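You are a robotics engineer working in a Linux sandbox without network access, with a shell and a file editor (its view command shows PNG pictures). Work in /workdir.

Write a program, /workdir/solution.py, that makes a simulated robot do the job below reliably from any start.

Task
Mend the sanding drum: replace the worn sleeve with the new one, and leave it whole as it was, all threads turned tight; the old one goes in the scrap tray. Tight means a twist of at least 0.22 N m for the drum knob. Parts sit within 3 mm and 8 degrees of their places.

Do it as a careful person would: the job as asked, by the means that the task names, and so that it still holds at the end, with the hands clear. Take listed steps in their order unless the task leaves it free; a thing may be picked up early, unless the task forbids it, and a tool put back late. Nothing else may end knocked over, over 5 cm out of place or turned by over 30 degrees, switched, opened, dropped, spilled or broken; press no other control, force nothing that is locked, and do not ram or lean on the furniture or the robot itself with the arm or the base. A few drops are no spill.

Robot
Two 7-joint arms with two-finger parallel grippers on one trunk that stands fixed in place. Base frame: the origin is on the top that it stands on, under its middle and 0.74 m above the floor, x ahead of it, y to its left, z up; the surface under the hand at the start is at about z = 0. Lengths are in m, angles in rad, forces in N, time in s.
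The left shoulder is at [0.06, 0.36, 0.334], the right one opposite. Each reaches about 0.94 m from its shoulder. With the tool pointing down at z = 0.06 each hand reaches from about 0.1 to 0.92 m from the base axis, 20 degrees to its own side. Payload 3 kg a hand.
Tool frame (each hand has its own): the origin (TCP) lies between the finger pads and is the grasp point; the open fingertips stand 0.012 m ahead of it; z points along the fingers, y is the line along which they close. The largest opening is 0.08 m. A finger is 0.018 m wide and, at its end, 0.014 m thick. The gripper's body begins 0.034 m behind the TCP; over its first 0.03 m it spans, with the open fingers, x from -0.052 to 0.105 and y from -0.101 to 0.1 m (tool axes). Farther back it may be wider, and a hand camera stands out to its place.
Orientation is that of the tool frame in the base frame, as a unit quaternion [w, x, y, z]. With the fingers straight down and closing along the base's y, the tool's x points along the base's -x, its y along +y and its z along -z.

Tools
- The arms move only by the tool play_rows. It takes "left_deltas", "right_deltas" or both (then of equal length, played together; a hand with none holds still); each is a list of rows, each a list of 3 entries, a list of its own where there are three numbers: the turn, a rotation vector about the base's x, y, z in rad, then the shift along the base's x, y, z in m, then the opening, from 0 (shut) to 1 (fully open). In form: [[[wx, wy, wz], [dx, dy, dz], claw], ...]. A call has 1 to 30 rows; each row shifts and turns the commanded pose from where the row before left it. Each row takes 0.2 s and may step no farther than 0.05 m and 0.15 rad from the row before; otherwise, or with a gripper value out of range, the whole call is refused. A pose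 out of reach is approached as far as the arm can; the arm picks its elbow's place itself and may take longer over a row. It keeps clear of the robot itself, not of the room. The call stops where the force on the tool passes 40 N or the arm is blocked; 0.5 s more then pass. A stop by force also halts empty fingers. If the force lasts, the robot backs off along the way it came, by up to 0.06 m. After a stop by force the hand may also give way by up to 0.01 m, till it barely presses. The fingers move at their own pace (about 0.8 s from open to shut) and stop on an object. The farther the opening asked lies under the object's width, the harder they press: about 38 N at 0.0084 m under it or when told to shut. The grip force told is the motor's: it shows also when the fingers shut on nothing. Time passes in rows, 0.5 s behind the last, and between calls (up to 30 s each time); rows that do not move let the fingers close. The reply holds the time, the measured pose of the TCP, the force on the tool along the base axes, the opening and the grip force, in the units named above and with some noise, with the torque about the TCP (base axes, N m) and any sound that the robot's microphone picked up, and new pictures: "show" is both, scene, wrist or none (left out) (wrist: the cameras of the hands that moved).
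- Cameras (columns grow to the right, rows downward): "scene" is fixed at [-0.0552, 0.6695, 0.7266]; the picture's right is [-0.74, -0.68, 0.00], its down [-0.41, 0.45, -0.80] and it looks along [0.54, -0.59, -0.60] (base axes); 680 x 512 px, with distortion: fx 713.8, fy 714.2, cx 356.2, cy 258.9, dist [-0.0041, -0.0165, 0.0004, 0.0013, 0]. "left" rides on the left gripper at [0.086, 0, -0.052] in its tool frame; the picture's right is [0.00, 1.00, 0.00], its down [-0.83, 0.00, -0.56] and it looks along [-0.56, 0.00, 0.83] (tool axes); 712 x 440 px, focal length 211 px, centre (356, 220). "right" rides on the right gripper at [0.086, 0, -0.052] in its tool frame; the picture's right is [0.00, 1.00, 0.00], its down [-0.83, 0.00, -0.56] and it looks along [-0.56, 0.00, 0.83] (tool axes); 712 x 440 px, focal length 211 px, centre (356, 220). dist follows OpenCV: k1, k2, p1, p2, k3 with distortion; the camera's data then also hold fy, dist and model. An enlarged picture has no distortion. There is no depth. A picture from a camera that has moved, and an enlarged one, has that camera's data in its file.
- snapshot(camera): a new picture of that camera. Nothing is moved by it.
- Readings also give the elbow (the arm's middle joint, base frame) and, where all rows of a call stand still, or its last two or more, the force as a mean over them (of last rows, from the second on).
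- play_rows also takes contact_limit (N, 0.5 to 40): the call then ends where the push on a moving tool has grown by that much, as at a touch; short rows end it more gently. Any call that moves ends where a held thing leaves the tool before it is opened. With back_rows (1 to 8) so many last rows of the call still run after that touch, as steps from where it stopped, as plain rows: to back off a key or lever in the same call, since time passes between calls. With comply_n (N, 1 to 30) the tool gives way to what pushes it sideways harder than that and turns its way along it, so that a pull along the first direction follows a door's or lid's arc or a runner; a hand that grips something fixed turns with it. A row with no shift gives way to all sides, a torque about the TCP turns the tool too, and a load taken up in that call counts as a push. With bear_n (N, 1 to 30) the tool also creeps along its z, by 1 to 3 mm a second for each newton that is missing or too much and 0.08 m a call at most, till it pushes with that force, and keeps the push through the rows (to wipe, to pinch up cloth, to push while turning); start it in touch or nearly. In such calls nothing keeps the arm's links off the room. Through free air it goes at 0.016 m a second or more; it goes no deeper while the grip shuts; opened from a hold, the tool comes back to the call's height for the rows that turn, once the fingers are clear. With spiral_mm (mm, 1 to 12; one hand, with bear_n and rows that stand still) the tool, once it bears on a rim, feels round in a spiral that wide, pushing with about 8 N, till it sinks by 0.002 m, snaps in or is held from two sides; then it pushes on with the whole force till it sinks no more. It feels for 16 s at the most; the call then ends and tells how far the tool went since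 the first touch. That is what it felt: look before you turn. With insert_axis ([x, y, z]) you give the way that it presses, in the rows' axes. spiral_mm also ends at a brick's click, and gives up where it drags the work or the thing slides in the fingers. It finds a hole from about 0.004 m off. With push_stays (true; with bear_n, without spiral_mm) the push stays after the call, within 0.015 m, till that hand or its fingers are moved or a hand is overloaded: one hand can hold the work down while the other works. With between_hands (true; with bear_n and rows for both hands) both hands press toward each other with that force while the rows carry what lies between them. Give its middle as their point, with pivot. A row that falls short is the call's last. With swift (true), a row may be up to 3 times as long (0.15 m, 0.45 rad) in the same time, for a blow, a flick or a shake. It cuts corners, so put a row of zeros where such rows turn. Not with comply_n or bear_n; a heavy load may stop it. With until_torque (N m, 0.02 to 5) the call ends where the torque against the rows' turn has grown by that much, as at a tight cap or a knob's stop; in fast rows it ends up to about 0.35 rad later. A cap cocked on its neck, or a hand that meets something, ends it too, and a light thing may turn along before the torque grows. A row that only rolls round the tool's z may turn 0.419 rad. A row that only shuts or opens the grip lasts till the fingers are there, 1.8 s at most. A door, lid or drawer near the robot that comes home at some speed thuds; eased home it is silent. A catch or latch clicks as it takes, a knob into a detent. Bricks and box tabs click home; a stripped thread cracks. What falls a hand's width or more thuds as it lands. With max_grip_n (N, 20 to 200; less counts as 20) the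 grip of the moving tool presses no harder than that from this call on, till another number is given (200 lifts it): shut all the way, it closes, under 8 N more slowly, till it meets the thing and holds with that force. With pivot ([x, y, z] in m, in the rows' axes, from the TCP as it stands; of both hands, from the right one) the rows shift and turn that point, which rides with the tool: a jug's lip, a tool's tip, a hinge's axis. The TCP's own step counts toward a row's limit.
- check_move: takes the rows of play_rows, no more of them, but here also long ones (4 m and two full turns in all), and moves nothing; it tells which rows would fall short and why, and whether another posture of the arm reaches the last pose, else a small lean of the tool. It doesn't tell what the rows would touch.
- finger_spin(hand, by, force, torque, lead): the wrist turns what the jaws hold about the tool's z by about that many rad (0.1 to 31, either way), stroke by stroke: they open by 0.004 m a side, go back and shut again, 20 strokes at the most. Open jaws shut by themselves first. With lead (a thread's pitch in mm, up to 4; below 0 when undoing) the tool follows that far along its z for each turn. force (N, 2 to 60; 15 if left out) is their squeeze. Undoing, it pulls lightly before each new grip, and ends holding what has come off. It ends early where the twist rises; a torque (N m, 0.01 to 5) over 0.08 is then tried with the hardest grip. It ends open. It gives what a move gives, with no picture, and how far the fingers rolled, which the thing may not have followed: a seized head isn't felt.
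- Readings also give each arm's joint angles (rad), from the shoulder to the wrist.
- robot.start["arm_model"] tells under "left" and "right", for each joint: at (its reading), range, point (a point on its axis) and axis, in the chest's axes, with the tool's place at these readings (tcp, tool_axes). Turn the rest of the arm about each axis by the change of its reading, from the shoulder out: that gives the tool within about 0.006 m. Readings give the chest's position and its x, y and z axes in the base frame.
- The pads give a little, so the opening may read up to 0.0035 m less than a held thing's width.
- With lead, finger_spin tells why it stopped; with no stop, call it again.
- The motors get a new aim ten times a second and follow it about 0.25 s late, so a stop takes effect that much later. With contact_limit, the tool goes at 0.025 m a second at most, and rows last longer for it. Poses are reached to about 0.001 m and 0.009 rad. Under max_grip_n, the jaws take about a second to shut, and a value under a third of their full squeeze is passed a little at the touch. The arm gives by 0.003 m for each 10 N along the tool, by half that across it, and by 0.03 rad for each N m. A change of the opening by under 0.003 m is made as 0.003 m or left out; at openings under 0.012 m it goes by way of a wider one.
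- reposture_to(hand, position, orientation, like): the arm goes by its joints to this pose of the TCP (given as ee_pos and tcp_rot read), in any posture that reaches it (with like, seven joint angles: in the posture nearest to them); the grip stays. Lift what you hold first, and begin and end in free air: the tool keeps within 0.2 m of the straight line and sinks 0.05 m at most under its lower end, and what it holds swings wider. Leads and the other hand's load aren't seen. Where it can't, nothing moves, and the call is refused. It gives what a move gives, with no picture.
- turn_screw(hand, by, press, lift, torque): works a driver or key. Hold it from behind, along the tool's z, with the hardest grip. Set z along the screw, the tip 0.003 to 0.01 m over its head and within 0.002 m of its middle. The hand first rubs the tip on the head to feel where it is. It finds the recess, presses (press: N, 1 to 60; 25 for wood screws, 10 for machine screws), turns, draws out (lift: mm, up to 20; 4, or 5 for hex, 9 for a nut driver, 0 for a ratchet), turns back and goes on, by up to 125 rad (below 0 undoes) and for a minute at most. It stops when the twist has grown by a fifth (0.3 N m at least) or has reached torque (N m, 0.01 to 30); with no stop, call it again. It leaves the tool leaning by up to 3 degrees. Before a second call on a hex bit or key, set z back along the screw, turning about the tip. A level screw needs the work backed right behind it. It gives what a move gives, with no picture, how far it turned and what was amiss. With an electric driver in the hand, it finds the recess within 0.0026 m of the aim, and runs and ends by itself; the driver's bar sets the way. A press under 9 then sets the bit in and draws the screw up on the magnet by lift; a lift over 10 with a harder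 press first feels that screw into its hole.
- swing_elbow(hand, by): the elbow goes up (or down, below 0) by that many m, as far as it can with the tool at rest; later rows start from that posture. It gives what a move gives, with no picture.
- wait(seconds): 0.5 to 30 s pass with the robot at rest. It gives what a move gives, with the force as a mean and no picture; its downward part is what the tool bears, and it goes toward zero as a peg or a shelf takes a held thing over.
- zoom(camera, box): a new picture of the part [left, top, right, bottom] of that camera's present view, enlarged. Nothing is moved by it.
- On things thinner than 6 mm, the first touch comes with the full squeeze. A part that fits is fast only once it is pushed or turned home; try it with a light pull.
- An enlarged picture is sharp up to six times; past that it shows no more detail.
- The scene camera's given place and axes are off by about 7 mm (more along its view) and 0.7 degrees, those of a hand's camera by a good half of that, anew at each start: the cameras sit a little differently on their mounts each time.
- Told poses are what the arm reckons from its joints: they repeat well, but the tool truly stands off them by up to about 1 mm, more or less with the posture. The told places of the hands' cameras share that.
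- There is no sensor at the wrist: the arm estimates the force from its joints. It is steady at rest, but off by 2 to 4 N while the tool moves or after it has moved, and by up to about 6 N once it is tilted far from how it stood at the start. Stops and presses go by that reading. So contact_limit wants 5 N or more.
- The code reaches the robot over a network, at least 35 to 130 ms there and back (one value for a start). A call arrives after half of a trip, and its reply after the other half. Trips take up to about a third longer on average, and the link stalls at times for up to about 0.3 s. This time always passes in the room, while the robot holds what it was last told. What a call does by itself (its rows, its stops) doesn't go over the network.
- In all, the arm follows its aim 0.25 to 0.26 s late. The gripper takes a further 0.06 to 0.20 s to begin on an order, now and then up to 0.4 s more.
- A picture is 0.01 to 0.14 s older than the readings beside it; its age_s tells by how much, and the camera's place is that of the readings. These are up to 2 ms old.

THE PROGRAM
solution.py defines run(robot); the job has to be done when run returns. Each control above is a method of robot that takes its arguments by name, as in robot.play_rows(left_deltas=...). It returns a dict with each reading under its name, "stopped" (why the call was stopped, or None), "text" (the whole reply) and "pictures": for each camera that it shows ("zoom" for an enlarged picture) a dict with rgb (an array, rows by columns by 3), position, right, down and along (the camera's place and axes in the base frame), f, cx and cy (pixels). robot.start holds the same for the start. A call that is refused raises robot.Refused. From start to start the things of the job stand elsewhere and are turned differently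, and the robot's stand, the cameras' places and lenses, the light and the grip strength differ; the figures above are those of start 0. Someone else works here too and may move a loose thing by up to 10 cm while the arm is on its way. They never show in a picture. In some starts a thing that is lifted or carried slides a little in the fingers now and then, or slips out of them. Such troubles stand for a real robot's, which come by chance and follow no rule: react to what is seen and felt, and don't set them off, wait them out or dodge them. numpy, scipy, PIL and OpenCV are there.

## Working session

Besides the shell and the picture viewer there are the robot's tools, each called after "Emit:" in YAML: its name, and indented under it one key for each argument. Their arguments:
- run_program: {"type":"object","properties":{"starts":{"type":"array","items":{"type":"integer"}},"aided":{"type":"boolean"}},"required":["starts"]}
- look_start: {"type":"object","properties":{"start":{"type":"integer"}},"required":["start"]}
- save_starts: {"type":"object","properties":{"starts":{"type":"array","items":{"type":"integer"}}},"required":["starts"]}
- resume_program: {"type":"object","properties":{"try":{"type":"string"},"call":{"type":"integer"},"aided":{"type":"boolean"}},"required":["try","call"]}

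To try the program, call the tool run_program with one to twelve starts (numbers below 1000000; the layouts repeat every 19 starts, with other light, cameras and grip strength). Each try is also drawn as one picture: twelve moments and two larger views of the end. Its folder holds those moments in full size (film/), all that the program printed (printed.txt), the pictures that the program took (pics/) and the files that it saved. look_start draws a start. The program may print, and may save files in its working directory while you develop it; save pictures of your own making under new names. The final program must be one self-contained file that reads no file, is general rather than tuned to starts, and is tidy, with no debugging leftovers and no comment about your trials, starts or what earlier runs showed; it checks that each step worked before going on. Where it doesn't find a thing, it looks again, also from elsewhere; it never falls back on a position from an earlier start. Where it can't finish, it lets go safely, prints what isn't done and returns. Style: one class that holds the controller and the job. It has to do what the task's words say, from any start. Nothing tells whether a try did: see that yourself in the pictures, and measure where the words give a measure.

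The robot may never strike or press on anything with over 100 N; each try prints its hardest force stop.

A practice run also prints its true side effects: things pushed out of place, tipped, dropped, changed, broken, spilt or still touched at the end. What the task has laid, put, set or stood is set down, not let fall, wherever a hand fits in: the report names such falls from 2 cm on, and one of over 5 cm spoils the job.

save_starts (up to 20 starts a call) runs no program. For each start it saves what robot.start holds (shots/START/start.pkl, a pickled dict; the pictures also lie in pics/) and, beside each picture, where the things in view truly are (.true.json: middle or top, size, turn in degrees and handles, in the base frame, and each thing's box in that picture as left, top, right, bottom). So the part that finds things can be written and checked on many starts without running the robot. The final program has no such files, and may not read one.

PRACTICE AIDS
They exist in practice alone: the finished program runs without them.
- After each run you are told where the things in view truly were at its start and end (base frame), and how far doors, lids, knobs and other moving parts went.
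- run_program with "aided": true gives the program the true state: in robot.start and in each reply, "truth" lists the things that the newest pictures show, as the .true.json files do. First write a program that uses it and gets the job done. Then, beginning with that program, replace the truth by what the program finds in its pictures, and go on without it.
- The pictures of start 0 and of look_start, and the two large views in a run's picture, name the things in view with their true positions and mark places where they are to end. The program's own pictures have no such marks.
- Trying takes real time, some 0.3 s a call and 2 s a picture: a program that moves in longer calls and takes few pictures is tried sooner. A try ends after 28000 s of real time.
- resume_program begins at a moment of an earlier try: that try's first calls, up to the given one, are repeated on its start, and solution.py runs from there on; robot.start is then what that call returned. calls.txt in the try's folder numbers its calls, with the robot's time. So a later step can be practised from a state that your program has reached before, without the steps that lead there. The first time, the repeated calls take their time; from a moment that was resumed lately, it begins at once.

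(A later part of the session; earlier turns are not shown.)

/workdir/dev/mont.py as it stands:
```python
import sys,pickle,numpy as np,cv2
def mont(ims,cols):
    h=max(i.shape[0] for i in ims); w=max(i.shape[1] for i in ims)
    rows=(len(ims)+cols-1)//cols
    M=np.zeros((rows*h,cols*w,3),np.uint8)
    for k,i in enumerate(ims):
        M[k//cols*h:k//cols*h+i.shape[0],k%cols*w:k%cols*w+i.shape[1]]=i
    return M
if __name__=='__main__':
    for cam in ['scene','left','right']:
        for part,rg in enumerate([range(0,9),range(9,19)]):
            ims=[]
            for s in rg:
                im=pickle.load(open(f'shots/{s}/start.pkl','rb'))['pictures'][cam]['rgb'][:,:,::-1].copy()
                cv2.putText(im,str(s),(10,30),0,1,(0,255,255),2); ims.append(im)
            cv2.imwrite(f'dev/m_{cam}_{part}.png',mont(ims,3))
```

View /workdir/dev/t.png

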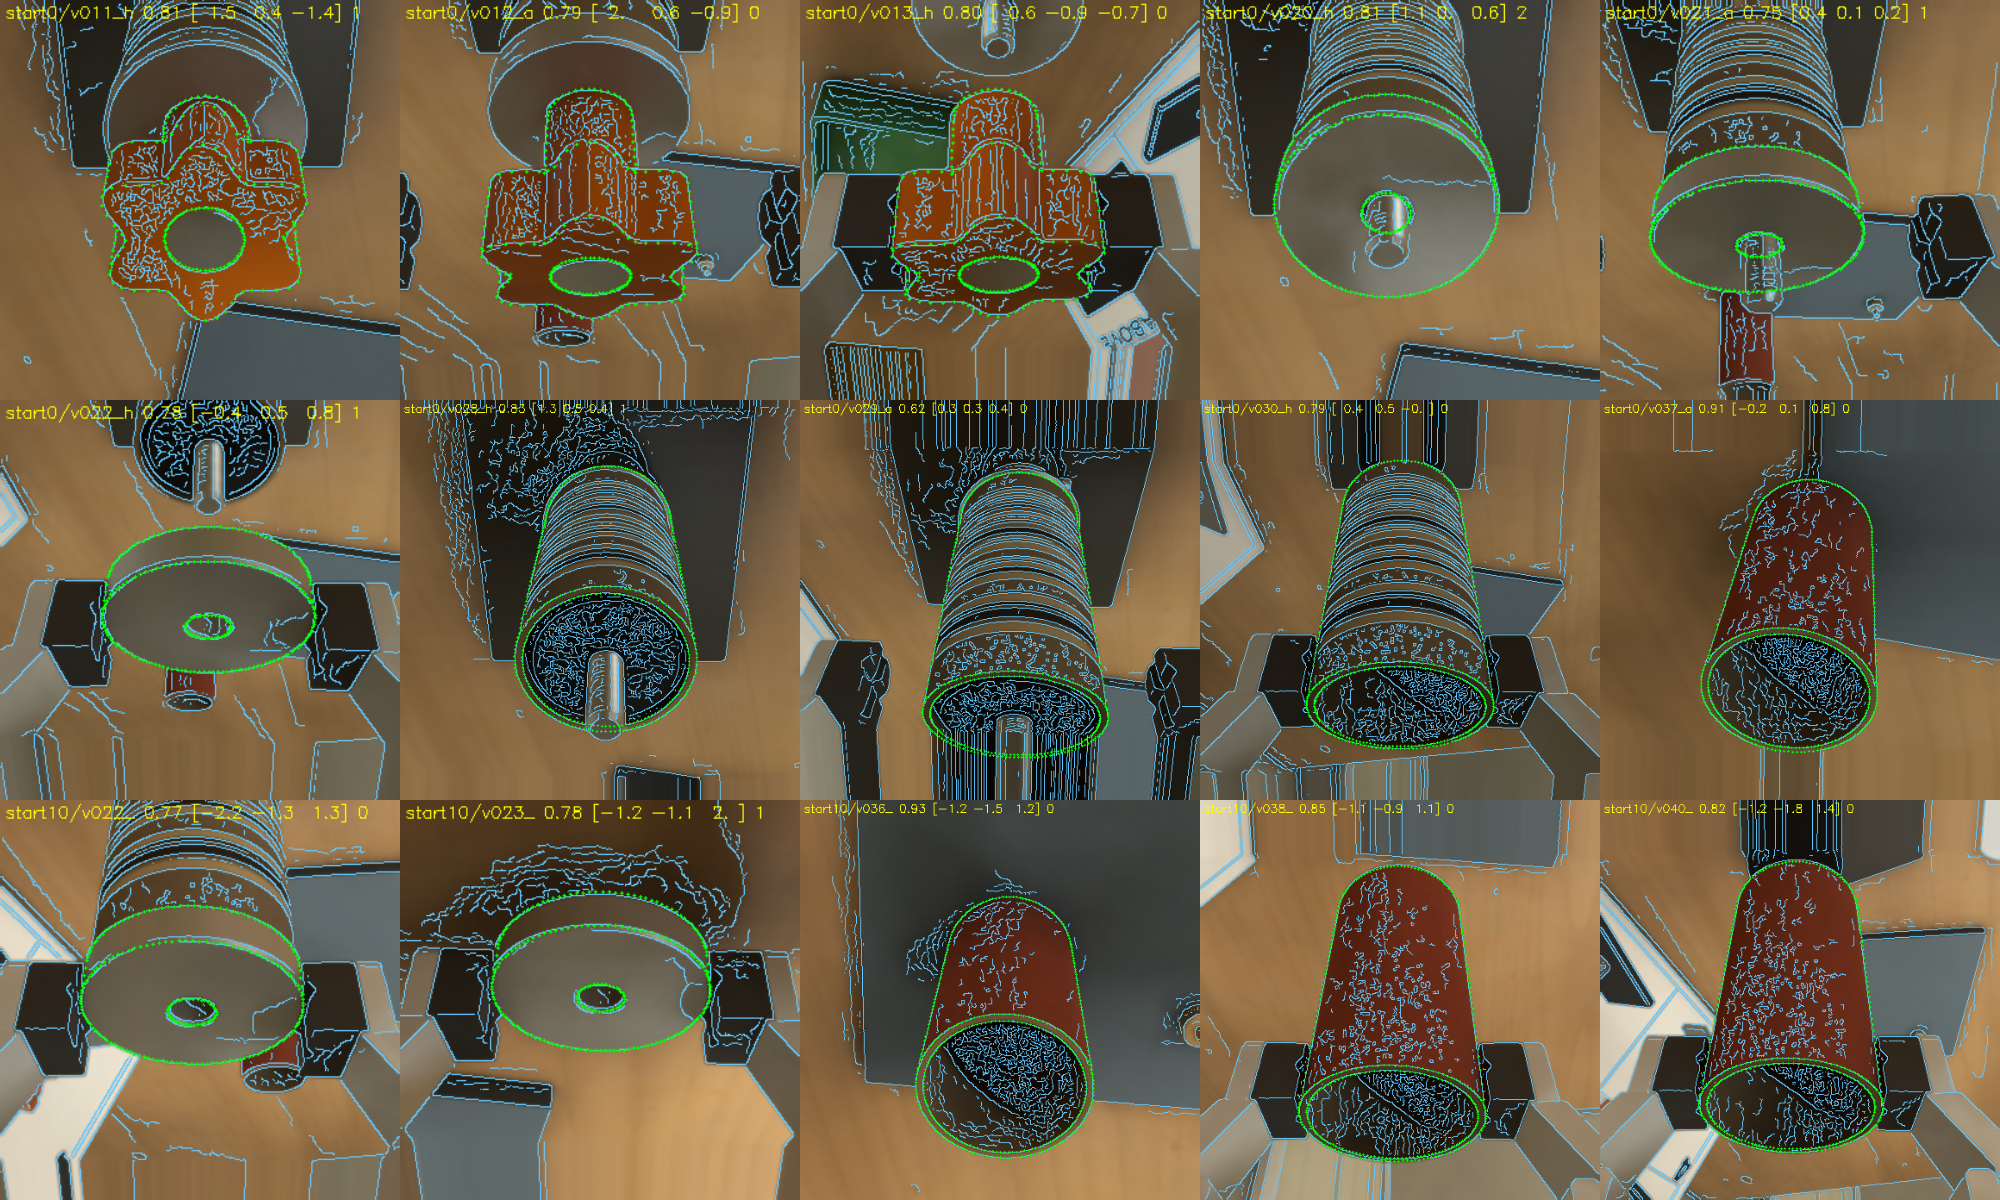

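```bash
cd /workdir && ls . dev runs && cat dev/vis.py
```

```text
.:
dev
pics
runs
shots
solution.py
start0

dev:
base.py
col.py
dim.py
e1.py
e2.py
e3.py
e4.py
e5.py
e6.py
e7.py
e8.py
m_left_0.png
m_left_1.png
m_right_0.png
m_right_1.png
m_scene_0.png
m_scene_1.png
mont.py
ortho.py
pilot.py
show.py
t.png
tv.py
vis.py
vs.py

runs:
002_start0
003_start0
004_start0
005_start0
006_start0
007_start0
008_start0
009_start0
010_start1
010_start3
011_start1
011_start3
012_start0
012_start14
012_start3
013_start3
013_start7
013_start8
014_start1
014_start3
015_start0
015_start10
015_start5
015_start7
015_start8
015_start9
from types import SimpleNamespace
import cv2
import numpy as np
from scipy.spatial import cKDTree
from scipy.spatial.transform import Rotation
X, Y, Z = np.eye(3)
TUBE = [(0.0212, 0, -0.038, 0.038, 0.0194)]
SHAPES = {
    'knob': [(0.0168, 0.0028, 0.0045, 0.0185, 0.007), (0.009, 0, -0.0185, 0.0045, 0.004)],
    'disc': [(0.0219, 0, -0.004, 0.004, 0.0048)],
    'worn sleeve': TUBE, 'new sleeve': TUBE,
    'spindle': [(0.004, 0, 0.05, 0.0745, 0.003), (0.019, 0, -0.023, 0.05, 0.0173)],
}
SCALE = 4000
def turn(v): return Rotation.from_rotvec(v).as_matrix()
def unit(v): return v / np.linalg.norm(v, axis=-1, keepdims=True)
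def frame(p=(0, 0, 0), R=np.eye(3)):
    T = np.eye(4); T[:3, :3], T[:3, 3] = R, p
    return T
def apply(T, points): return points @ T[:3, :3].T + T[:3, 3]
class V:
    def __init__(self): self.random = np.random.default_rng(0)
    @staticmethod
    def project(view, points):
        rays = (points - view.eye) @ view.lens.T
        return rays[..., :2] / np.maximum(rays[..., 2:], 1e-3)

    @staticmethod
    def aim_view(view, target, radius):
        along = unit(target - view.eye)
        right = unit(np.cross(view.lens[1], along)); half = int(radius * SCALE)
        f = SCALE * np.linalg.norm(target - view.eye)
        lens = np.array([[f, 0, half], [0, f, half], [0, 0, 1]]) @ np.array([right, np.cross(along, right), along])
        tint = cv2.warpPerspective(view.tint, lens @ np.linalg.inv(view.lens), (2 * half, 2 * half), flags=cv2.INTER_LINEAR, borderMode=cv2.BORDER_REPLICATE)
        tint = cv2.GaussianBlur(tint, (0, 0), 1.2)
        gx, gy = (cv2.Sobel(tint, cv2.CV_32F, i, 1 - i) * [120, 120, 160] for i in (1, 0))
        v, u = np.nonzero(cv2.Canny(gx.astype(np.int16), gy.astype(np.int16), LO, HI, L2gradient=True))
        g = (gx[v, u] + 1j * gy[v, u]) ** 2
        g = np.exp(1j * np.angle(-g.sum(axis=1)))
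        edges = cKDTree(np.c_[u, v, 8 * g.real, 8 * g.imag])
        return SimpleNamespace(eye=view.eye, lens=lens, tint=tint, edges=edges)

    @staticmethod
    def outline(shape, eye):
        angle = np.linspace(0, 2 * np.pi, 120, endpoint=False)
        out = np.c_[np.cos(angle), np.sin(angle), 0 * angle]
        around = np.cross(Z, out)
        pieces = []
        for radius, lobe, low, high, ring in shape:
            wall = out * (radius + lobe * np.cos(6 * angle))[:, None]
            along = unit(np.roll(wall, -1, 0) - np.roll(wall, 1, 0))
            front = np.sum(np.cross(along, Z) * (eye - wall), axis=1) > 0
            for z, face in ((high, eye[2] > high), (low, eye[2] < low)):
                pieces.append(np.c_[wall + Z * z, along][front | face][::1 + int(0.02 / radius)])
                if face:
                    pieces.append(np.c_[out * ring + Z * z, around][::1 + int(0.02 / ring ** 0.9)])
            for point in wall[front != np.roll(front, 1)]:
                pieces += [np.r_[point + Z * z, Z][None] for z in np.arange(low + 0.001, high, 0.002)]
        points, tangents = np.hsplit(np.vstack(pieces), 2)
        rays = points[:, None] + unit(eye - points)[:, None] * np.arange(0.001, 0.08, 0.002)[:, None]
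        distance, bearing = np.hypot(rays[..., 0], rays[..., 1]), np.arctan2(rays[..., 1], rays[..., 0])
        hidden = np.zeros(len(points), bool)
        for radius, lobe, low, high, _ in shape:
            inside = distance < radius + lobe * np.cos(6 * bearing) - 0.0003
            hidden |= np.any(inside & (rays[..., 2] > low) & (rays[..., 2] < high), axis=1)
        return points[~hidden], tangents[~hidden]

    def fit(self, view, shape, pose, spread, axes=np.eye(3)):
        def posed(steps):
            steps = steps * spread
            return turn(steps[:, 3:] @ axes.T) @ pose[:3, :3], pose[:3, 3] + steps[:, :3] @ axes.T

        def pixels(steps, points):
            R, p = posed(steps)
            return self.project(view, points @ R.transpose(0, 2, 1) + p[:, None])

        def match(steps, points, tangents, reach):
            at = pixels(steps, points)
            along = unit(pixels(steps, points + 1e-4 * tangents) - at) @ [1, 1j]
            key = np.dstack([at, 8 * (along ** 2).real, 8 * (along ** 2).imag])
            gap, index = view.edges.query(key, distance_upper_bound=3 * reach)
            normal = np.dstack([-along.imag, along.real])
            miss = np.sum((view.edges.data[index % view.edges.n, :2] - at) * normal, axis=2)
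            return np.exp(-0.5 * (gap / reach) ** 2), miss, normal

        def visible(step):
            R, p = posed(step[None])
            return self.outline(shape, (view.eye - p[0]) @ R[0])

        def rank(steps, weight, count):
            return steps[np.argsort(0.004 * np.sum(steps ** 2, axis=1) - weight.mean(axis=1))[:count]]

        steps = self.random.normal(size=(900, 6)) * np.linspace(0, 1.3, 900)[:, None]
        points, tangents = visible(steps[0])
        few = 1 + len(points) // 50
        steps = rank(steps, match(steps, points[::few], tangents[::few], 7)[0], 30)
        for reach, count in ((10, 30), (7, 30), (7, 20), (5, 12), (4, 8), (3, 4), (3, 2), (2.5, 1), (2.5, 1), (2.5, 1)):
            weight, miss, normal = match(steps, points, tangents, reach)
            at = pixels(steps, points)
            slope = np.stack([np.sum((pixels(steps + 0.01 * e, points) - at) * normal, axis=2) * 100 for e in np.eye(6)], axis=2)
            weighted = (slope * weight[..., None]).transpose(0, 2, 1)
            steps = steps + np.linalg.solve(weighted @ slope + 10 * np.eye(6), weighted @ miss[..., None] - 10 * steps[..., None])[..., 0]
            steps = rank(steps, match(steps, points, tangents, reach)[0], count)
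            if count <= 4:
                points, tangents = visible(steps[0])
        R, p = posed(steps)
        return frame(p[0], R[0]), match(steps, points, tangents, 2.5)[0].mean()
LO,HI=10,20
```

```bash
cd /workdir && cat dev/pilot.py && cat dev/tv.py dev/dim.py dev/vs.py
```

```text
import numpy as np, cv2, pickle, json
from scipy.spatial.transform import Rotation
X,Y,Z=np.eye(3); DOWN=np.diag([-1.,1,-1]); SIDE={'left':1,'right':-1}
def turn(v): return cv2.Rodrigues(np.asarray(v,float))[0]
def rotvec(R): return Rotation.from_matrix(R).as_rotvec()
def down(yaw): return turn(Z*yaw)@DOWN
def wrap(a,period=2*np.pi): return (a+period/2)%period-period/2
class P:
    def __init__(s,robot):
        s.robot=robot; s.now=robot.start; s.arms=robot.start['arm_model']; s.truth={}; s.n=0; s.note(robot.start)
        s.aim={h:s.pose(h) for h in SIDE}; s.claw={h:1.0 for h in SIDE}; s.log=open('log.txt','w')
    def note(s,r):
        for t in r.get('truth',[]):
            if 'centre' in t: s.truth[t['name']]=t
    def call(s,name,**a):
        r=getattr(s.robot,name)(**a); s.note(r)
        if 'left_ee_pos' in r:
            s.now=r
            extra=[l for l in r['text'].split('\n') if not l.startswith(('left_','right_','chest','t:','truth')) and 'joints allow' not in l]
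            h=a.get('hand') or ('left' if 'left_deltas' in a else 'right')
            s.log.write(f"{r['t']} {name} {h} {r[h+'_ee_pos']} w{r[h+'_grip_width']} F{r[h+'_force']} q{r[h+'_joint angles']} {extra}\n"); s.log.flush()
            if any('reach' in e or 'left the' in e or 'heard' in e or 'sound' in e or 'leant' in e or 'slip' in e or 'slid' in e for e in extra): print(r['t'],name,[e[:150] for e in extra if 'so far' not in e])
        return r
    def pose(s,h): return np.array(s.now[h+'_ee_pos']),Rotation.from_quat(np.roll(s.now[h+'_tcp_rot'],-1)).as_matrix()
    def q(s,h): return np.array(s.now[h+'_joint angles'])
    def sh(s,h): return np.array(s.arms[h]['point'][0])+s.now['chest position']
    def az(s,h,p): d=np.array(p)[:2]-s.sh(h)[:2]; return np.arctan2(d[1],d[0])
    def chain(s,h,q):
        m=s.arms[h]; R=np.eye(3); t=np.array(s.now['chest position'],float); pts=[]; axs=[]
        for p,a,d in zip(np.array(m['point']),np.array(m['axis']),q-m['at']):
            pts.append(R@p+t); axs.append(R@a); T=turn(a/np.linalg.norm(a)*d); t=t+R@(p-T@p); R=R@T
        return np.array(pts),np.array(axs),R@m['tcp']+t,R@np.array(m['tool_axes']).T
    def ik(s,h,p,R,q,free=np.ones(7)):
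        q=np.array(q,float); lo,hi=np.array(s.arms[h]['range']).T
        for i in range(40):
            pts,axs,p1,R1=s.chain(h,q); e=np.r_[p-p1,0.3*rotvec(R@R1.T)]
            if np.linalg.norm(e)<5e-4: return q
            J=np.r_[np.cross(axs,p1-pts).T,0.3*axs.T]*free
            d=J.T@np.linalg.solve(J@J.T+1e-4*np.eye(6),e); q=np.clip(q+d*min(1,0.4/np.abs(d).max()),lo+0.03,hi-0.03)
    def play(s,h,poses,**kw):
        rows=[]; p0,R0=s.aim[h]
        for p,R in poses:
            rows.append([rotvec(R@R0.T).tolist(),(p-p0).tolist(),s.claw[h]]); p0,R0=p,R
        for i in range(0,len(rows),30):
            r=s.call('play_rows',**{h+'_deltas':rows[i:i+30]},**kw)
            if r['stopped'] or 'out of reach' in r['text']: s.aim[h]=s.pose(h); return False
        s.aim[h]=(p0,R0); return True
    def move(s,h,p,R=None,step=0.03,**kw):
        p0,R0=s.aim[h]; p=np.array(p,float); R=R0 if R is None else R; w=rotvec(R@R0.T)
        n=max(1,int(np.ceil(max(np.linalg.norm(p-p0)/step,np.linalg.norm(w)/0.12))))
        return s.play(h,[(p0+(p-p0)*k/n,turn(w*k/n)@R0) for k in range(1,n+1)],**kw)
    def settle(s,h,p,R):
        out=[]
        for i in range(4):
            p1,R1=s.pose(h); e=p-p1; w=rotvec(R@R1.T); out.append((round(np.linalg.norm(e)*1000,2),round(np.linalg.norm(w)*1000,1)))
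            if np.linalg.norm(e)<0.00025 and np.linalg.norm(w)<0.004: break
            s.move(h,s.aim[h][0]+e,turn(w)@s.aim[h][1])
        s.log.write(f'settle {out}\n')
    def yaw(s,h):
        p,R=s.aim[h]; y=np.arctan2(-R[0,1],R[1,1]); g=s.az(h,p)+SIDE[h]*s.q(h)[6]
        return g+wrap(y-g)
    def best(s,h,p,yaw=0,period=1e-3):
        g=s.az(h,p)-SIDE[h]*0.3; return g+wrap(yaw-g,period)
    def travel(s,h,p,yaw,z=0.25,fix=True):
        p=np.array(p,float); p0=s.aim[h][0]; z=min(z,0.27)
        if abs(p0[2]-z)>0.001 and (p0[2]<z or p0[2]>0.28): s.move(h,[p0[0],p0[1],z])
        p0=s.aim[h][0]; p1=np.array([p[0],p[1],max(z,p[2])]); y0=s.yaw(h); c=s.sh(h)[:2]
        rmin=min(0.33,np.linalg.norm(p0[:2]-c),np.linalg.norm(p1[:2]-c))
        t=np.linspace(0,1,200)[:,None]; A=p0+(p1-p0)*t; d=A[:,:2]-c; A[:,:2]=c+d*np.maximum(1,rmin/np.linalg.norm(d,axis=1))[:,None]
        L=np.r_[0,np.cumsum(np.linalg.norm(np.diff(A,axis=0),axis=1))]+t[:,0]*1e-6
        n=int(np.ceil(max(L[-1]/0.03,abs(yaw-y0)/0.12,1)))
        poses=[(np.array([np.interp(L[-1]*k/n,L,A[:,j]) for j in range(3)]),down(y0+(yaw-y0)*k/n)) for k in range(1,n+1)]
        m=int(np.ceil(max(L[-1]/0.17,1)))
        if L[-1]<0.1 and abs(yaw-y0)<0.3: s.play(h,poses); m=0
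        for k in range(1,m+1):
            a=np.array([np.interp(L[-1]*k/m,L,A[:,j]) for j in range(3)]); y=y0+(yaw-y0)*k/m; az=s.az(h,a)
            q=s.ik(h,a,down(y),[-SIDE[h]*az,-0.3,0,2.4,0,1,np.clip(SIDE[h]*(y-az),-3.5,2)],np.array([1,1,0,1,1,1,1]))
            try: r=s.call('reposture_to',hand=h,position=a.tolist(),orientation=np.roll(Rotation.from_matrix(down(y)).as_quat(),1).tolist(),**({} if q is None else dict(like=q.tolist())))
            except s.robot.Refused as e: print('REFUSED',h,a,y,q,e); continue
            s.aim[h]=(a,down(y))
            if r['stopped']: print('TRAVEL STOP',s.now['t'],r['stopped']); s.aim[h]=s.pose(h); break
        s.move(h,p,down(yaw))
    def rest(s,h): p=[0.25,SIDE[h]*0.64,0.26]; s.travel(h,p,s.best(h,p),0.26)
    def grip(s,h,w,**kw):
        s.claw[h]=w/0.08; s.play(h,[s.aim[h]]*2,**kw); return s.now[h+'_grip_width']
    def look(s,h,tag,Pt=None,half=0.04):
        if Pt is None: r=s.call('snapshot',camera=h); pic=r['pictures'][h]
        else:
            p,R=s.pose(h); c=dict(position=p+R@[0.086,0,-0.052],right=R@[0,1,0],down=R@[-0.8265,0,-0.563],along=R@[-0.563,0,0.8265],f=211.1,cx=356,cy=220)
            d=np.array(Pt)-c['position']; z=d@c['along']; u=c['cx']+c['f']*d@c['right']/z; v=c['cy']+c['f']*d@c['down']/z; k=max(36,c['f']*half/z)
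            r=s.call('zoom',camera=h,box=[int(np.clip(u-k,0,680)),int(np.clip(v-k,0,400)),int(np.clip(u+k,32,712)),int(np.clip(v+k,40,440))]); pic=r['pictures']['zoom']
        s.n+=1; d=dict(pic,hand=h,tcp=s.pose(h),truth=r.get('truth'),tag=tag,width=s.now[h+'_grip_width']); d['rgb']=cv2.imencode('.png',pic['rgb'][:,:,::-1])[1]
        pickle.dump(d,open(f'v{s.n:03d}_{tag}.pkl','wb'))
    def c(s,name): return np.array(s.truth[name]['centre'])
    def rel(s,h,name,tag):
        p,R=s.pose(h); t=s.truth[name]; print(f"  {s.now['t']} {tag} {name} rel",(R.T@(s.c(name)-p)*1000).round(1),'tilt',t['tilt'],'w',s.now[h+'_grip_width'],'at',t['centre'])
    def top(s,h,name,yaw,tag,zt):
        c=s.c(name); R=down(yaw); p=np.array([c[0],c[1],max(zt+0.09,0.12)])-R@[0.086,0,0]; s.travel(h,p,yaw,0.26); s.look(h,tag,[c[0],c[1],zt])
    def pick(s,h,name,dz,period=1e-3,force=200):
        for i in range(3):
            s.look(h,'wide'); c=s.c(name); yaw=s.best(h,c,np.radians(s.truth[name]['yaw']),period)
            if s.truth[name]['tilt']>10: raise RuntimeError(name+' lies')
            zt=s.truth[name]['foot_top_z'][1]; s.grip(h,0.07)
            s.top(h,name,yaw,'top_'+name[-5:].strip()+name[0],zt)
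            if np.linalg.norm(c-s.c(name))>0.004: print(s.now['t'],name,'moved (top)',c,s.c(name)); continue
            p=np.array([c[0],c[1],zt+dz]); R=down(yaw)
            s.move(h,p+Z*0.07,R); s.look(h,'hover_'+name[-5:].strip()+name[0],c,0.055)
            if np.linalg.norm(c-s.c(name))>0.004: print(s.now['t'],name,'moved (hover)',c,s.c(name)); continue
            s.move(h,p,R,step=0.01); s.settle(h,p,R); s.look(h,'at_'+name[-5:].strip()+name[0],c,0.045)
            if np.linalg.norm(c-s.c(name))>0.004: print(s.now['t'],name,'moved (at)',c,s.c(name)); continue
            s.grip(h,0,max_grip_n=force); return
        raise RuntimeError('no pick')
    def held(s,h,name,tag):
        p,R=s.pose(h); s.look(h,'held_'+name[-5:].strip()+name[0],p+R@[0,0,0.015],0.045); s.rel(h,name,tag)
        if s.now[h+'_grip_width']<0.03: s.call('wait',seconds=2); s.travel(h,[0.27,0,0.27],0); s.look(h,'lost'); s.travel(h,[0.27,0.2,0.27],0.3); s.look(h,'lost'); print(s.truth[name]); raise RuntimeError(name+' lost')
    def put(s,h,name,xy,zfoot,ztravel,drum=False):
        s.move(h,[*s.aim[h][0][:2],ztravel],step=0.015); s.held(h,name,'lifted')
        yaw=s.best(h,xy); R=down(yaw); t=s.truth[name]; off=s.pose(h)[0][2]-t['foot_top_z'][0]
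        if drum:
            s.travel(h,np.array([xy[0],xy[1],ztravel])-R@[0.086,0,0],yaw,ztravel,False); s.look(h,'drumtop_'+name[0],[*xy,0.14]); xy=s.c('sanding drum')[:2]
        s.travel(h,[xy[0],xy[1],ztravel],yaw,ztravel,False)
        p=np.array([xy[0],xy[1],(0.158 if drum else zfoot+0.012)+off]); s.move(h,p); s.held(h,name,'over')
        d=s.c(name)-s.pose(h)[0]
        if np.linalg.norm(d[:2])>0.0015: p[:2]-=d[:2]; s.move(h,p)
        s.settle(h,p,R)
        s.move(h,[p[0],p[1],zfoot+off-0.004],step=0.003,contact_limit=9 if drum else 6); s.held(h,name,'down')
    def let(s,h,name):
        s.grip(h,0.066); s.move(h,s.aim[h][0]+Z*0.07); s.look(h,'left_'+name[-5:].strip()+name[0],s.c(name),0.055); print('  left',s.truth[name])
    def job(s):
        for h in SIDE: s.rest(h)
        for h in ['right']:
            for y in (SIDE[h]*0.04,-SIDE[h]*0.22):
                s.travel(h,[0.26,y,0.27],0,0.27); s.look(h,'survey')
            k=s.c('drum knob'); k[2]=0.173
            y0=s.best(h,k)
            for dy,off in [(-1.3,(0.086,0,0.09)),(-1.3,(0,0,0.04)),(0,(0.05,0.07,0.08)),(0,(0.086,0,0.05)),(1.3,(0.05,-0.07,0.08)),(1.3,(0,0,0.04))]:
                R=down(y0+dy); s.travel(h,k-R@off,y0+dy,0.2,False); s.look(h,'cal',k,0.035)
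        h='right'; s.pick(h,'drum knob',-0.007,np.pi/3)
        for i in range(6):
            r=s.call('finger_spin',hand=h,by=-31.,force=40 if i==0 else 20,lead=-1.25)
            if r['stopped']: break
        print(r['stopped']); s.aim[h]=s.pose(h); s.claw[h]=0; s.move(h,s.aim[h][0]+Z*0.025,step=0.005); s.held(h,'drum knob','off'); d=s.c('drum knob')
        s.travel(h,s.aim[h][0],s.best(h,d),0.2,False)
        free=[]
        for x in np.arange(0.16,0.46,0.02):
            for y in np.arange(-0.15,0.2,0.02):
                p=np.array([x,y]); cl=min([np.linalg.norm(p-s.c(n)[:2])-r for n,r in [('sanding drum',0.11),('scrap tray',0.11),('new sleeve',0.11),('spares board',0.09)]]+[np.linalg.norm(p-s.sh(h)[:2])-0.33,np.linalg.norm(p-s.sh('left')[:2])-0.27,np.linalg.norm(p)-0.17,s.c('leaflet')[0]-0.15-x])
                free.append((cl,x,y))
        free.sort(reverse=True); a=np.array(free[0][1:]); b=next(np.array(f[1:]) for f in free if np.linalg.norm(np.array(f[1:])-a)>0.09); print('park',a,b,free[0])
        s.put(h,'drum knob',a,0,0.21); s.let(h,'drum knob')
        s.pick(h,'clamp disc',0.0045); s.put(h,'clamp disc',b,0,0.19); s.let(h,'clamp disc')
        t=s.c('scrap tray')
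        if np.linalg.norm(t[:2]-s.sh(h)[:2])<0.31: s.rest(h); h='left'
        s.pick(h,'worn sleeve',-0.006,force=20); s.put(h,'worn sleeve',t[:2]+[0.02,0.02],0.004,0.235); s.let(h,'worn sleeve')
        if h=='left': s.rest(h); h='right'
        s.travel(h,[0.27,0.2,0.27],0.5); s.pick(h,'new sleeve',-0.006,force=20); s.put(h,'new sleeve',s.c('sanding drum')[:2],0.052,0.235,True); s.let(h,'new sleeve')
        s.travel(h,[0.25,0.0,0.27],0.5); s.pick(h,'clamp disc',0.0055); s.put(h,'clamp disc',s.c('sanding drum')[:2],0.128,0.2,True); s.let(h,'clamp disc')
        s.travel(h,[0.25,0.0,0.27],0.5); s.pick(h,'drum knob',-0.007,np.pi/3); s.put(h,'drum knob',s.c('sanding drum')[:2],0.14,0.22,True)
        for i in range(6):
            r=s.call('finger_spin',hand=h,by=31.,force=15,lead=1.25,torque=0.35)
            if r['stopped']: break
        print(r['stopped']); s.aim[h]=s.pose(h); s.let(h,'drum knob')
def run(robot):
    s=P(robot)
    try: s.job()
    except RuntimeError as e: print('FAIL',e)
import sys,glob,time,pickle,os,numpy as np,cv2
sys.path.insert(0,'dev'); from vs import load; from mont import mont; import dim; import vis; from vis import *
NAME={'knobd':('knob','drum knob'),'discc':('disc','clamp disc'),'leevew':('worn sleeve','worn sleeve'),'leeven':('new sleeve','new sleeve')}
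def mk(c):
    l=np.log(c['rgb'].astype(np.float32)+8); tint=np.dstack([l[...,0]-l[...,1],l[...,2]-l[...,1],l[...,1]])
    K=np.array([[c['f'],0,c['cx']-0.5],[0,c['f'],c['cy']-0.5],[0,0,1]]); return SimpleNamespace(eye=np.array(c['position']),lens=K@np.array([c['right'],c['down'],c['along']]),tint=tint)
def draw(v,shape,T,txt=''):
    t=v.tint; im=np.clip(np.exp(np.dstack([t[...,1]+t[...,2],t[...,2],t[...,0]+t[...,2]]))-8,0,255).astype(np.uint8)
    e=v.edges.data[:,:2].astype(int); im[e[:,1],e[:,0]]=(255,200,100)
    P,_=V.outline(shape,apply(np.linalg.inv(T),v.eye))
    for u in V.project(v,apply(T,P)): cv2.circle(im,tuple(u.round().astype(int).tolist()),1,(0,255,0),-1)
    cv2.putText(im,txt,(4,14),0,0.45,(0,255,255),1); return im
def cases(dirs,tags):
    for d in dirs:
        if not os.path.exists(d+'/cal.pk'): pickle.dump(dim.calib(d),open(d+'/cal.pk','wb'))
        x,K=pickle.load(open(d+'/cal.pk','rb'))
        for f in sorted(glob.glob(d+'/v*.pkl')):
            tag=os.path.basename(f)[5:-4].split('_')
            if tag[0] not in tags or tag[-1] not in NAME: continue
            c=load(f); n,tn=NAME[tag[1]]; t=[t for t in c['truth'] if t['name']==tn]
            if c['hand']!='right' or not t or t[0]['tilt']>5: continue
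            T=frame(t[0]['centre'],turn(Z*np.radians(t[0]['yaw']))); c=dim.fix(c,x)
            if np.linalg.norm(T[:3,3]-c['tcp'][0])>0.13: continue
            yield f,tag[0],n,c,T
if __name__=='__main__':
    v0=V(); rng=np.random.default_rng(1); ims=[]; St={}; t0=time.time(); k=0
    for f,tag,n,c,T in cases(sorted(glob.glob('runs/015*')),sys.argv[1].split(',')):
        if tag=='held': sp=np.array([0.003,0.001,0.003,0.03,0.12,0.1 if n=='knob' else 0]); ax=c['tcp'][1]
        else: sp=np.array([0.004,0.004,0.002,0.02,0.02,0.3 if n=='knob' else 0]); ax=np.eye(3)
        e=rng.normal(size=6)*sp; T0=frame(T[:3,3]+ax@e[:3],turn(ax@e[3:])@T[:3,:3])
        v=v0.aim_view(mk(c),T0[:3,3],0.058 if 'sleeve' in n else 0.04); T1,s=v0.fit(v,SHAPES[n],T0,sp,ax); k+=1
        err=c['tcp'][1].T@(T1[:3,3]-T[:3,3])*1000; tilt=np.degrees(np.arccos(T1[2,2]))
        St.setdefault((tag,n),[]).append(np.r_[err,tilt,s])
        if np.linalg.norm(err)>2.5 or tilt>3 or len(St[(tag,n)])==1: ims.append(cv2.resize(draw(v,SHAPES[n],T1,f'{f[9:22]} {s:.2f} {err.round(1)} {tilt:.0f}'),(400,400)))
    print((time.time()-t0)/k)
    for key,a in St.items(): a=np.array(a); print(key,len(a),'med',np.median(a,0).round(2),'sd',a.std(0).round(2),'min score',a[:,4].min().round(2))
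    cv2.imwrite('dev/t.png',mont(ims[:15],5))
import sys,glob,numpy as np,cv2
sys.path.insert(0,'dev'); from vs import load; from mont import mont
from scipy.optimize import least_squares
from scipy.spatial.transform import Rotation
def proj(c,P):
    d=np.atleast_2d(P)-c['position']; z=d@np.array(c['along']); return np.c_[c['cx']+c['f']*(d@np.array(c['right']))/z,c['cy']+c['f']*(d@np.array(c['down']))/z]
def fix(c,x):
    p,R=c['tcp']; T=Rotation.from_rotvec(R@x[3:6]).as_matrix(); d=dict(c); d['position']=np.array(c['position'])+R@x[:3]
    for k in ('right','down','along'): d[k]=T@np.array(c[k])
    return d
def cap(c):
    l=np.log(c['rgb'].astype(np.float32)+8); m=(cv2.GaussianBlur(l[...,0]-l[...,1],(0,0),1.5)>0.35).astype(np.uint8)
    cs,h=cv2.findContours(m,cv2.RETR_CCOMP,cv2.CHAIN_APPROX_NONE); k=proj(c,K)[0]
    best=min([cv2.fitEllipse(x) for x,hh in zip(cs,h[0]) if hh[3]>=0 and cv2.contourArea(x)>400],key=lambda e:np.hypot(*(np.array(e[0])-k))); return np.array(best[0])+0.5
def calib(d):
    global K
    V=[load(f) for f in sorted(glob.glob(d+'/v*_cal.pkl'))]; V=[v for v in V if v['hand']=='right']
    t=[t for t in V[0]['truth'] if t['name']=='drum knob'][0]; K=np.array(t['centre'][:2]+[0.173]); U=[cap(v) for v in V]
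    def res(x): return np.concatenate([(proj(fix(v,x),K+[x[6],x[7],0])[0]-u)/v['f']*np.linalg.norm(K-v['position'])*1000 for v,u in zip(V,U)]+[x[:3]/0.005*0.1,x[3:6]/0.008*0.1])
    r=least_squares(res,np.zeros(8),x_scale=1e-3); print(d,(r.x*1000).round(1),'res',np.abs(r.fun[:12]).max().round(2)); return r.x,K+[r.x[6],r.x[7],0]
def rect(c,o,u,v,half=0.027,n=540):
    g=np.linspace(-half,half,n); P=o+g[None,:,None]*u+g[:,None,None]*v; uv=proj(c,P.reshape(-1,3)).reshape(n,n,2).astype(np.float32)-0.5
    return cv2.remap(c['bgr'],uv[...,0],uv[...,1],cv2.INTER_LINEAR)
if __name__=='__main__':
    for d in sorted(glob.glob('runs/015*')): calib(d)
    d='runs/015_start8'; x,K=calib(d); X,Y,Z=np.eye(3); ims=[]
    for g,z in [('top_knobd',0.173),('top_discc',0.136),('top_leevew',0.128),('drumtop_n',0.15),('drumtop_n',0.126)]:
        c=fix(load(sorted(glob.glob(d+f'/v*_{g}.pkl'))[0]),x); im=rect(c,np.r_[K[:2],z],X,Y); 
        if g=='top_knobd':
            l=np.log(im.astype(np.float32)+8); m=(cv2.GaussianBlur(l[...,2]-l[...,1],(0,0),1.5)>0.3).astype(np.uint8)
            cs,h=cv2.findContours(m,cv2.RETR_CCOMP,cv2.CHAIN_APPROX_NONE); cs=sorted(cs,key=len)[::-1]
            e=cv2.fitEllipse(cs[1]); print('cap',e); q=(cs[0][:,0]-e[0])*0.054/539*1000; r=np.hypot(*q.T); th=np.arctan2(q[:,1],q[:,0])
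            ph=np.angle(np.sum((r-r.mean())*np.exp(6j*th)))/6; A=np.array([np.cos(6*k*(th-ph)) for k in range(4)]).T; co=np.linalg.lstsq(A,r,rcond=None)[0]; print('star',co.round(2),np.std(A@co-r),np.degrees(ph),r.min(),r.max())
        for k in range(-25,26,5): cv2.line(im,(270+k*10,265),(270+k*10,275),(0,255,0),1); cv2.line(im,(265,270+k*10),(275,270+k*10),(0,255,0),1)
        ims.append(im)
    c=load(sorted(glob.glob(d+'/v*_at_knobd.pkl'))[0]); ims.append(cv2.resize(c['bgr'][:,136:576],(540,540)))
    cv2.imwrite('dev/t.png',mont(ims,3))
import sys,glob,pickle,cv2,numpy as np,os
sys.path.insert(0,'/workdir/dev')
from mont import mont
def load(f):
    d=pickle.load(open(f,'rb')); d['bgr']=cv2.imdecode(d['rgb'],1); d['rgb']=d['bgr'][:,:,::-1].copy(); return d
if __name__=='__main__':
    cols=int(sys.argv[1]); H=int(sys.argv[2]); fs=[]
    for g in sys.argv[3:]: fs+=sorted(glob.glob('/workdir/runs/'+g+'.pkl'))
    ims=[]
    for f in fs:
        im=load(f)['bgr']; im=cv2.resize(im,None,fx=H/im.shape[0],fy=H/im.shape[0],interpolation=cv2.INTER_AREA); cv2.putText(im,os.path.basename(f)[1:-4],(4,14),0,0.45,(0,255,255),1); ims.append(im)
    M=mont(ims,cols); cv2.imwrite('/workdir/dev/t.png',M); print(len(fs),M.shape)
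```

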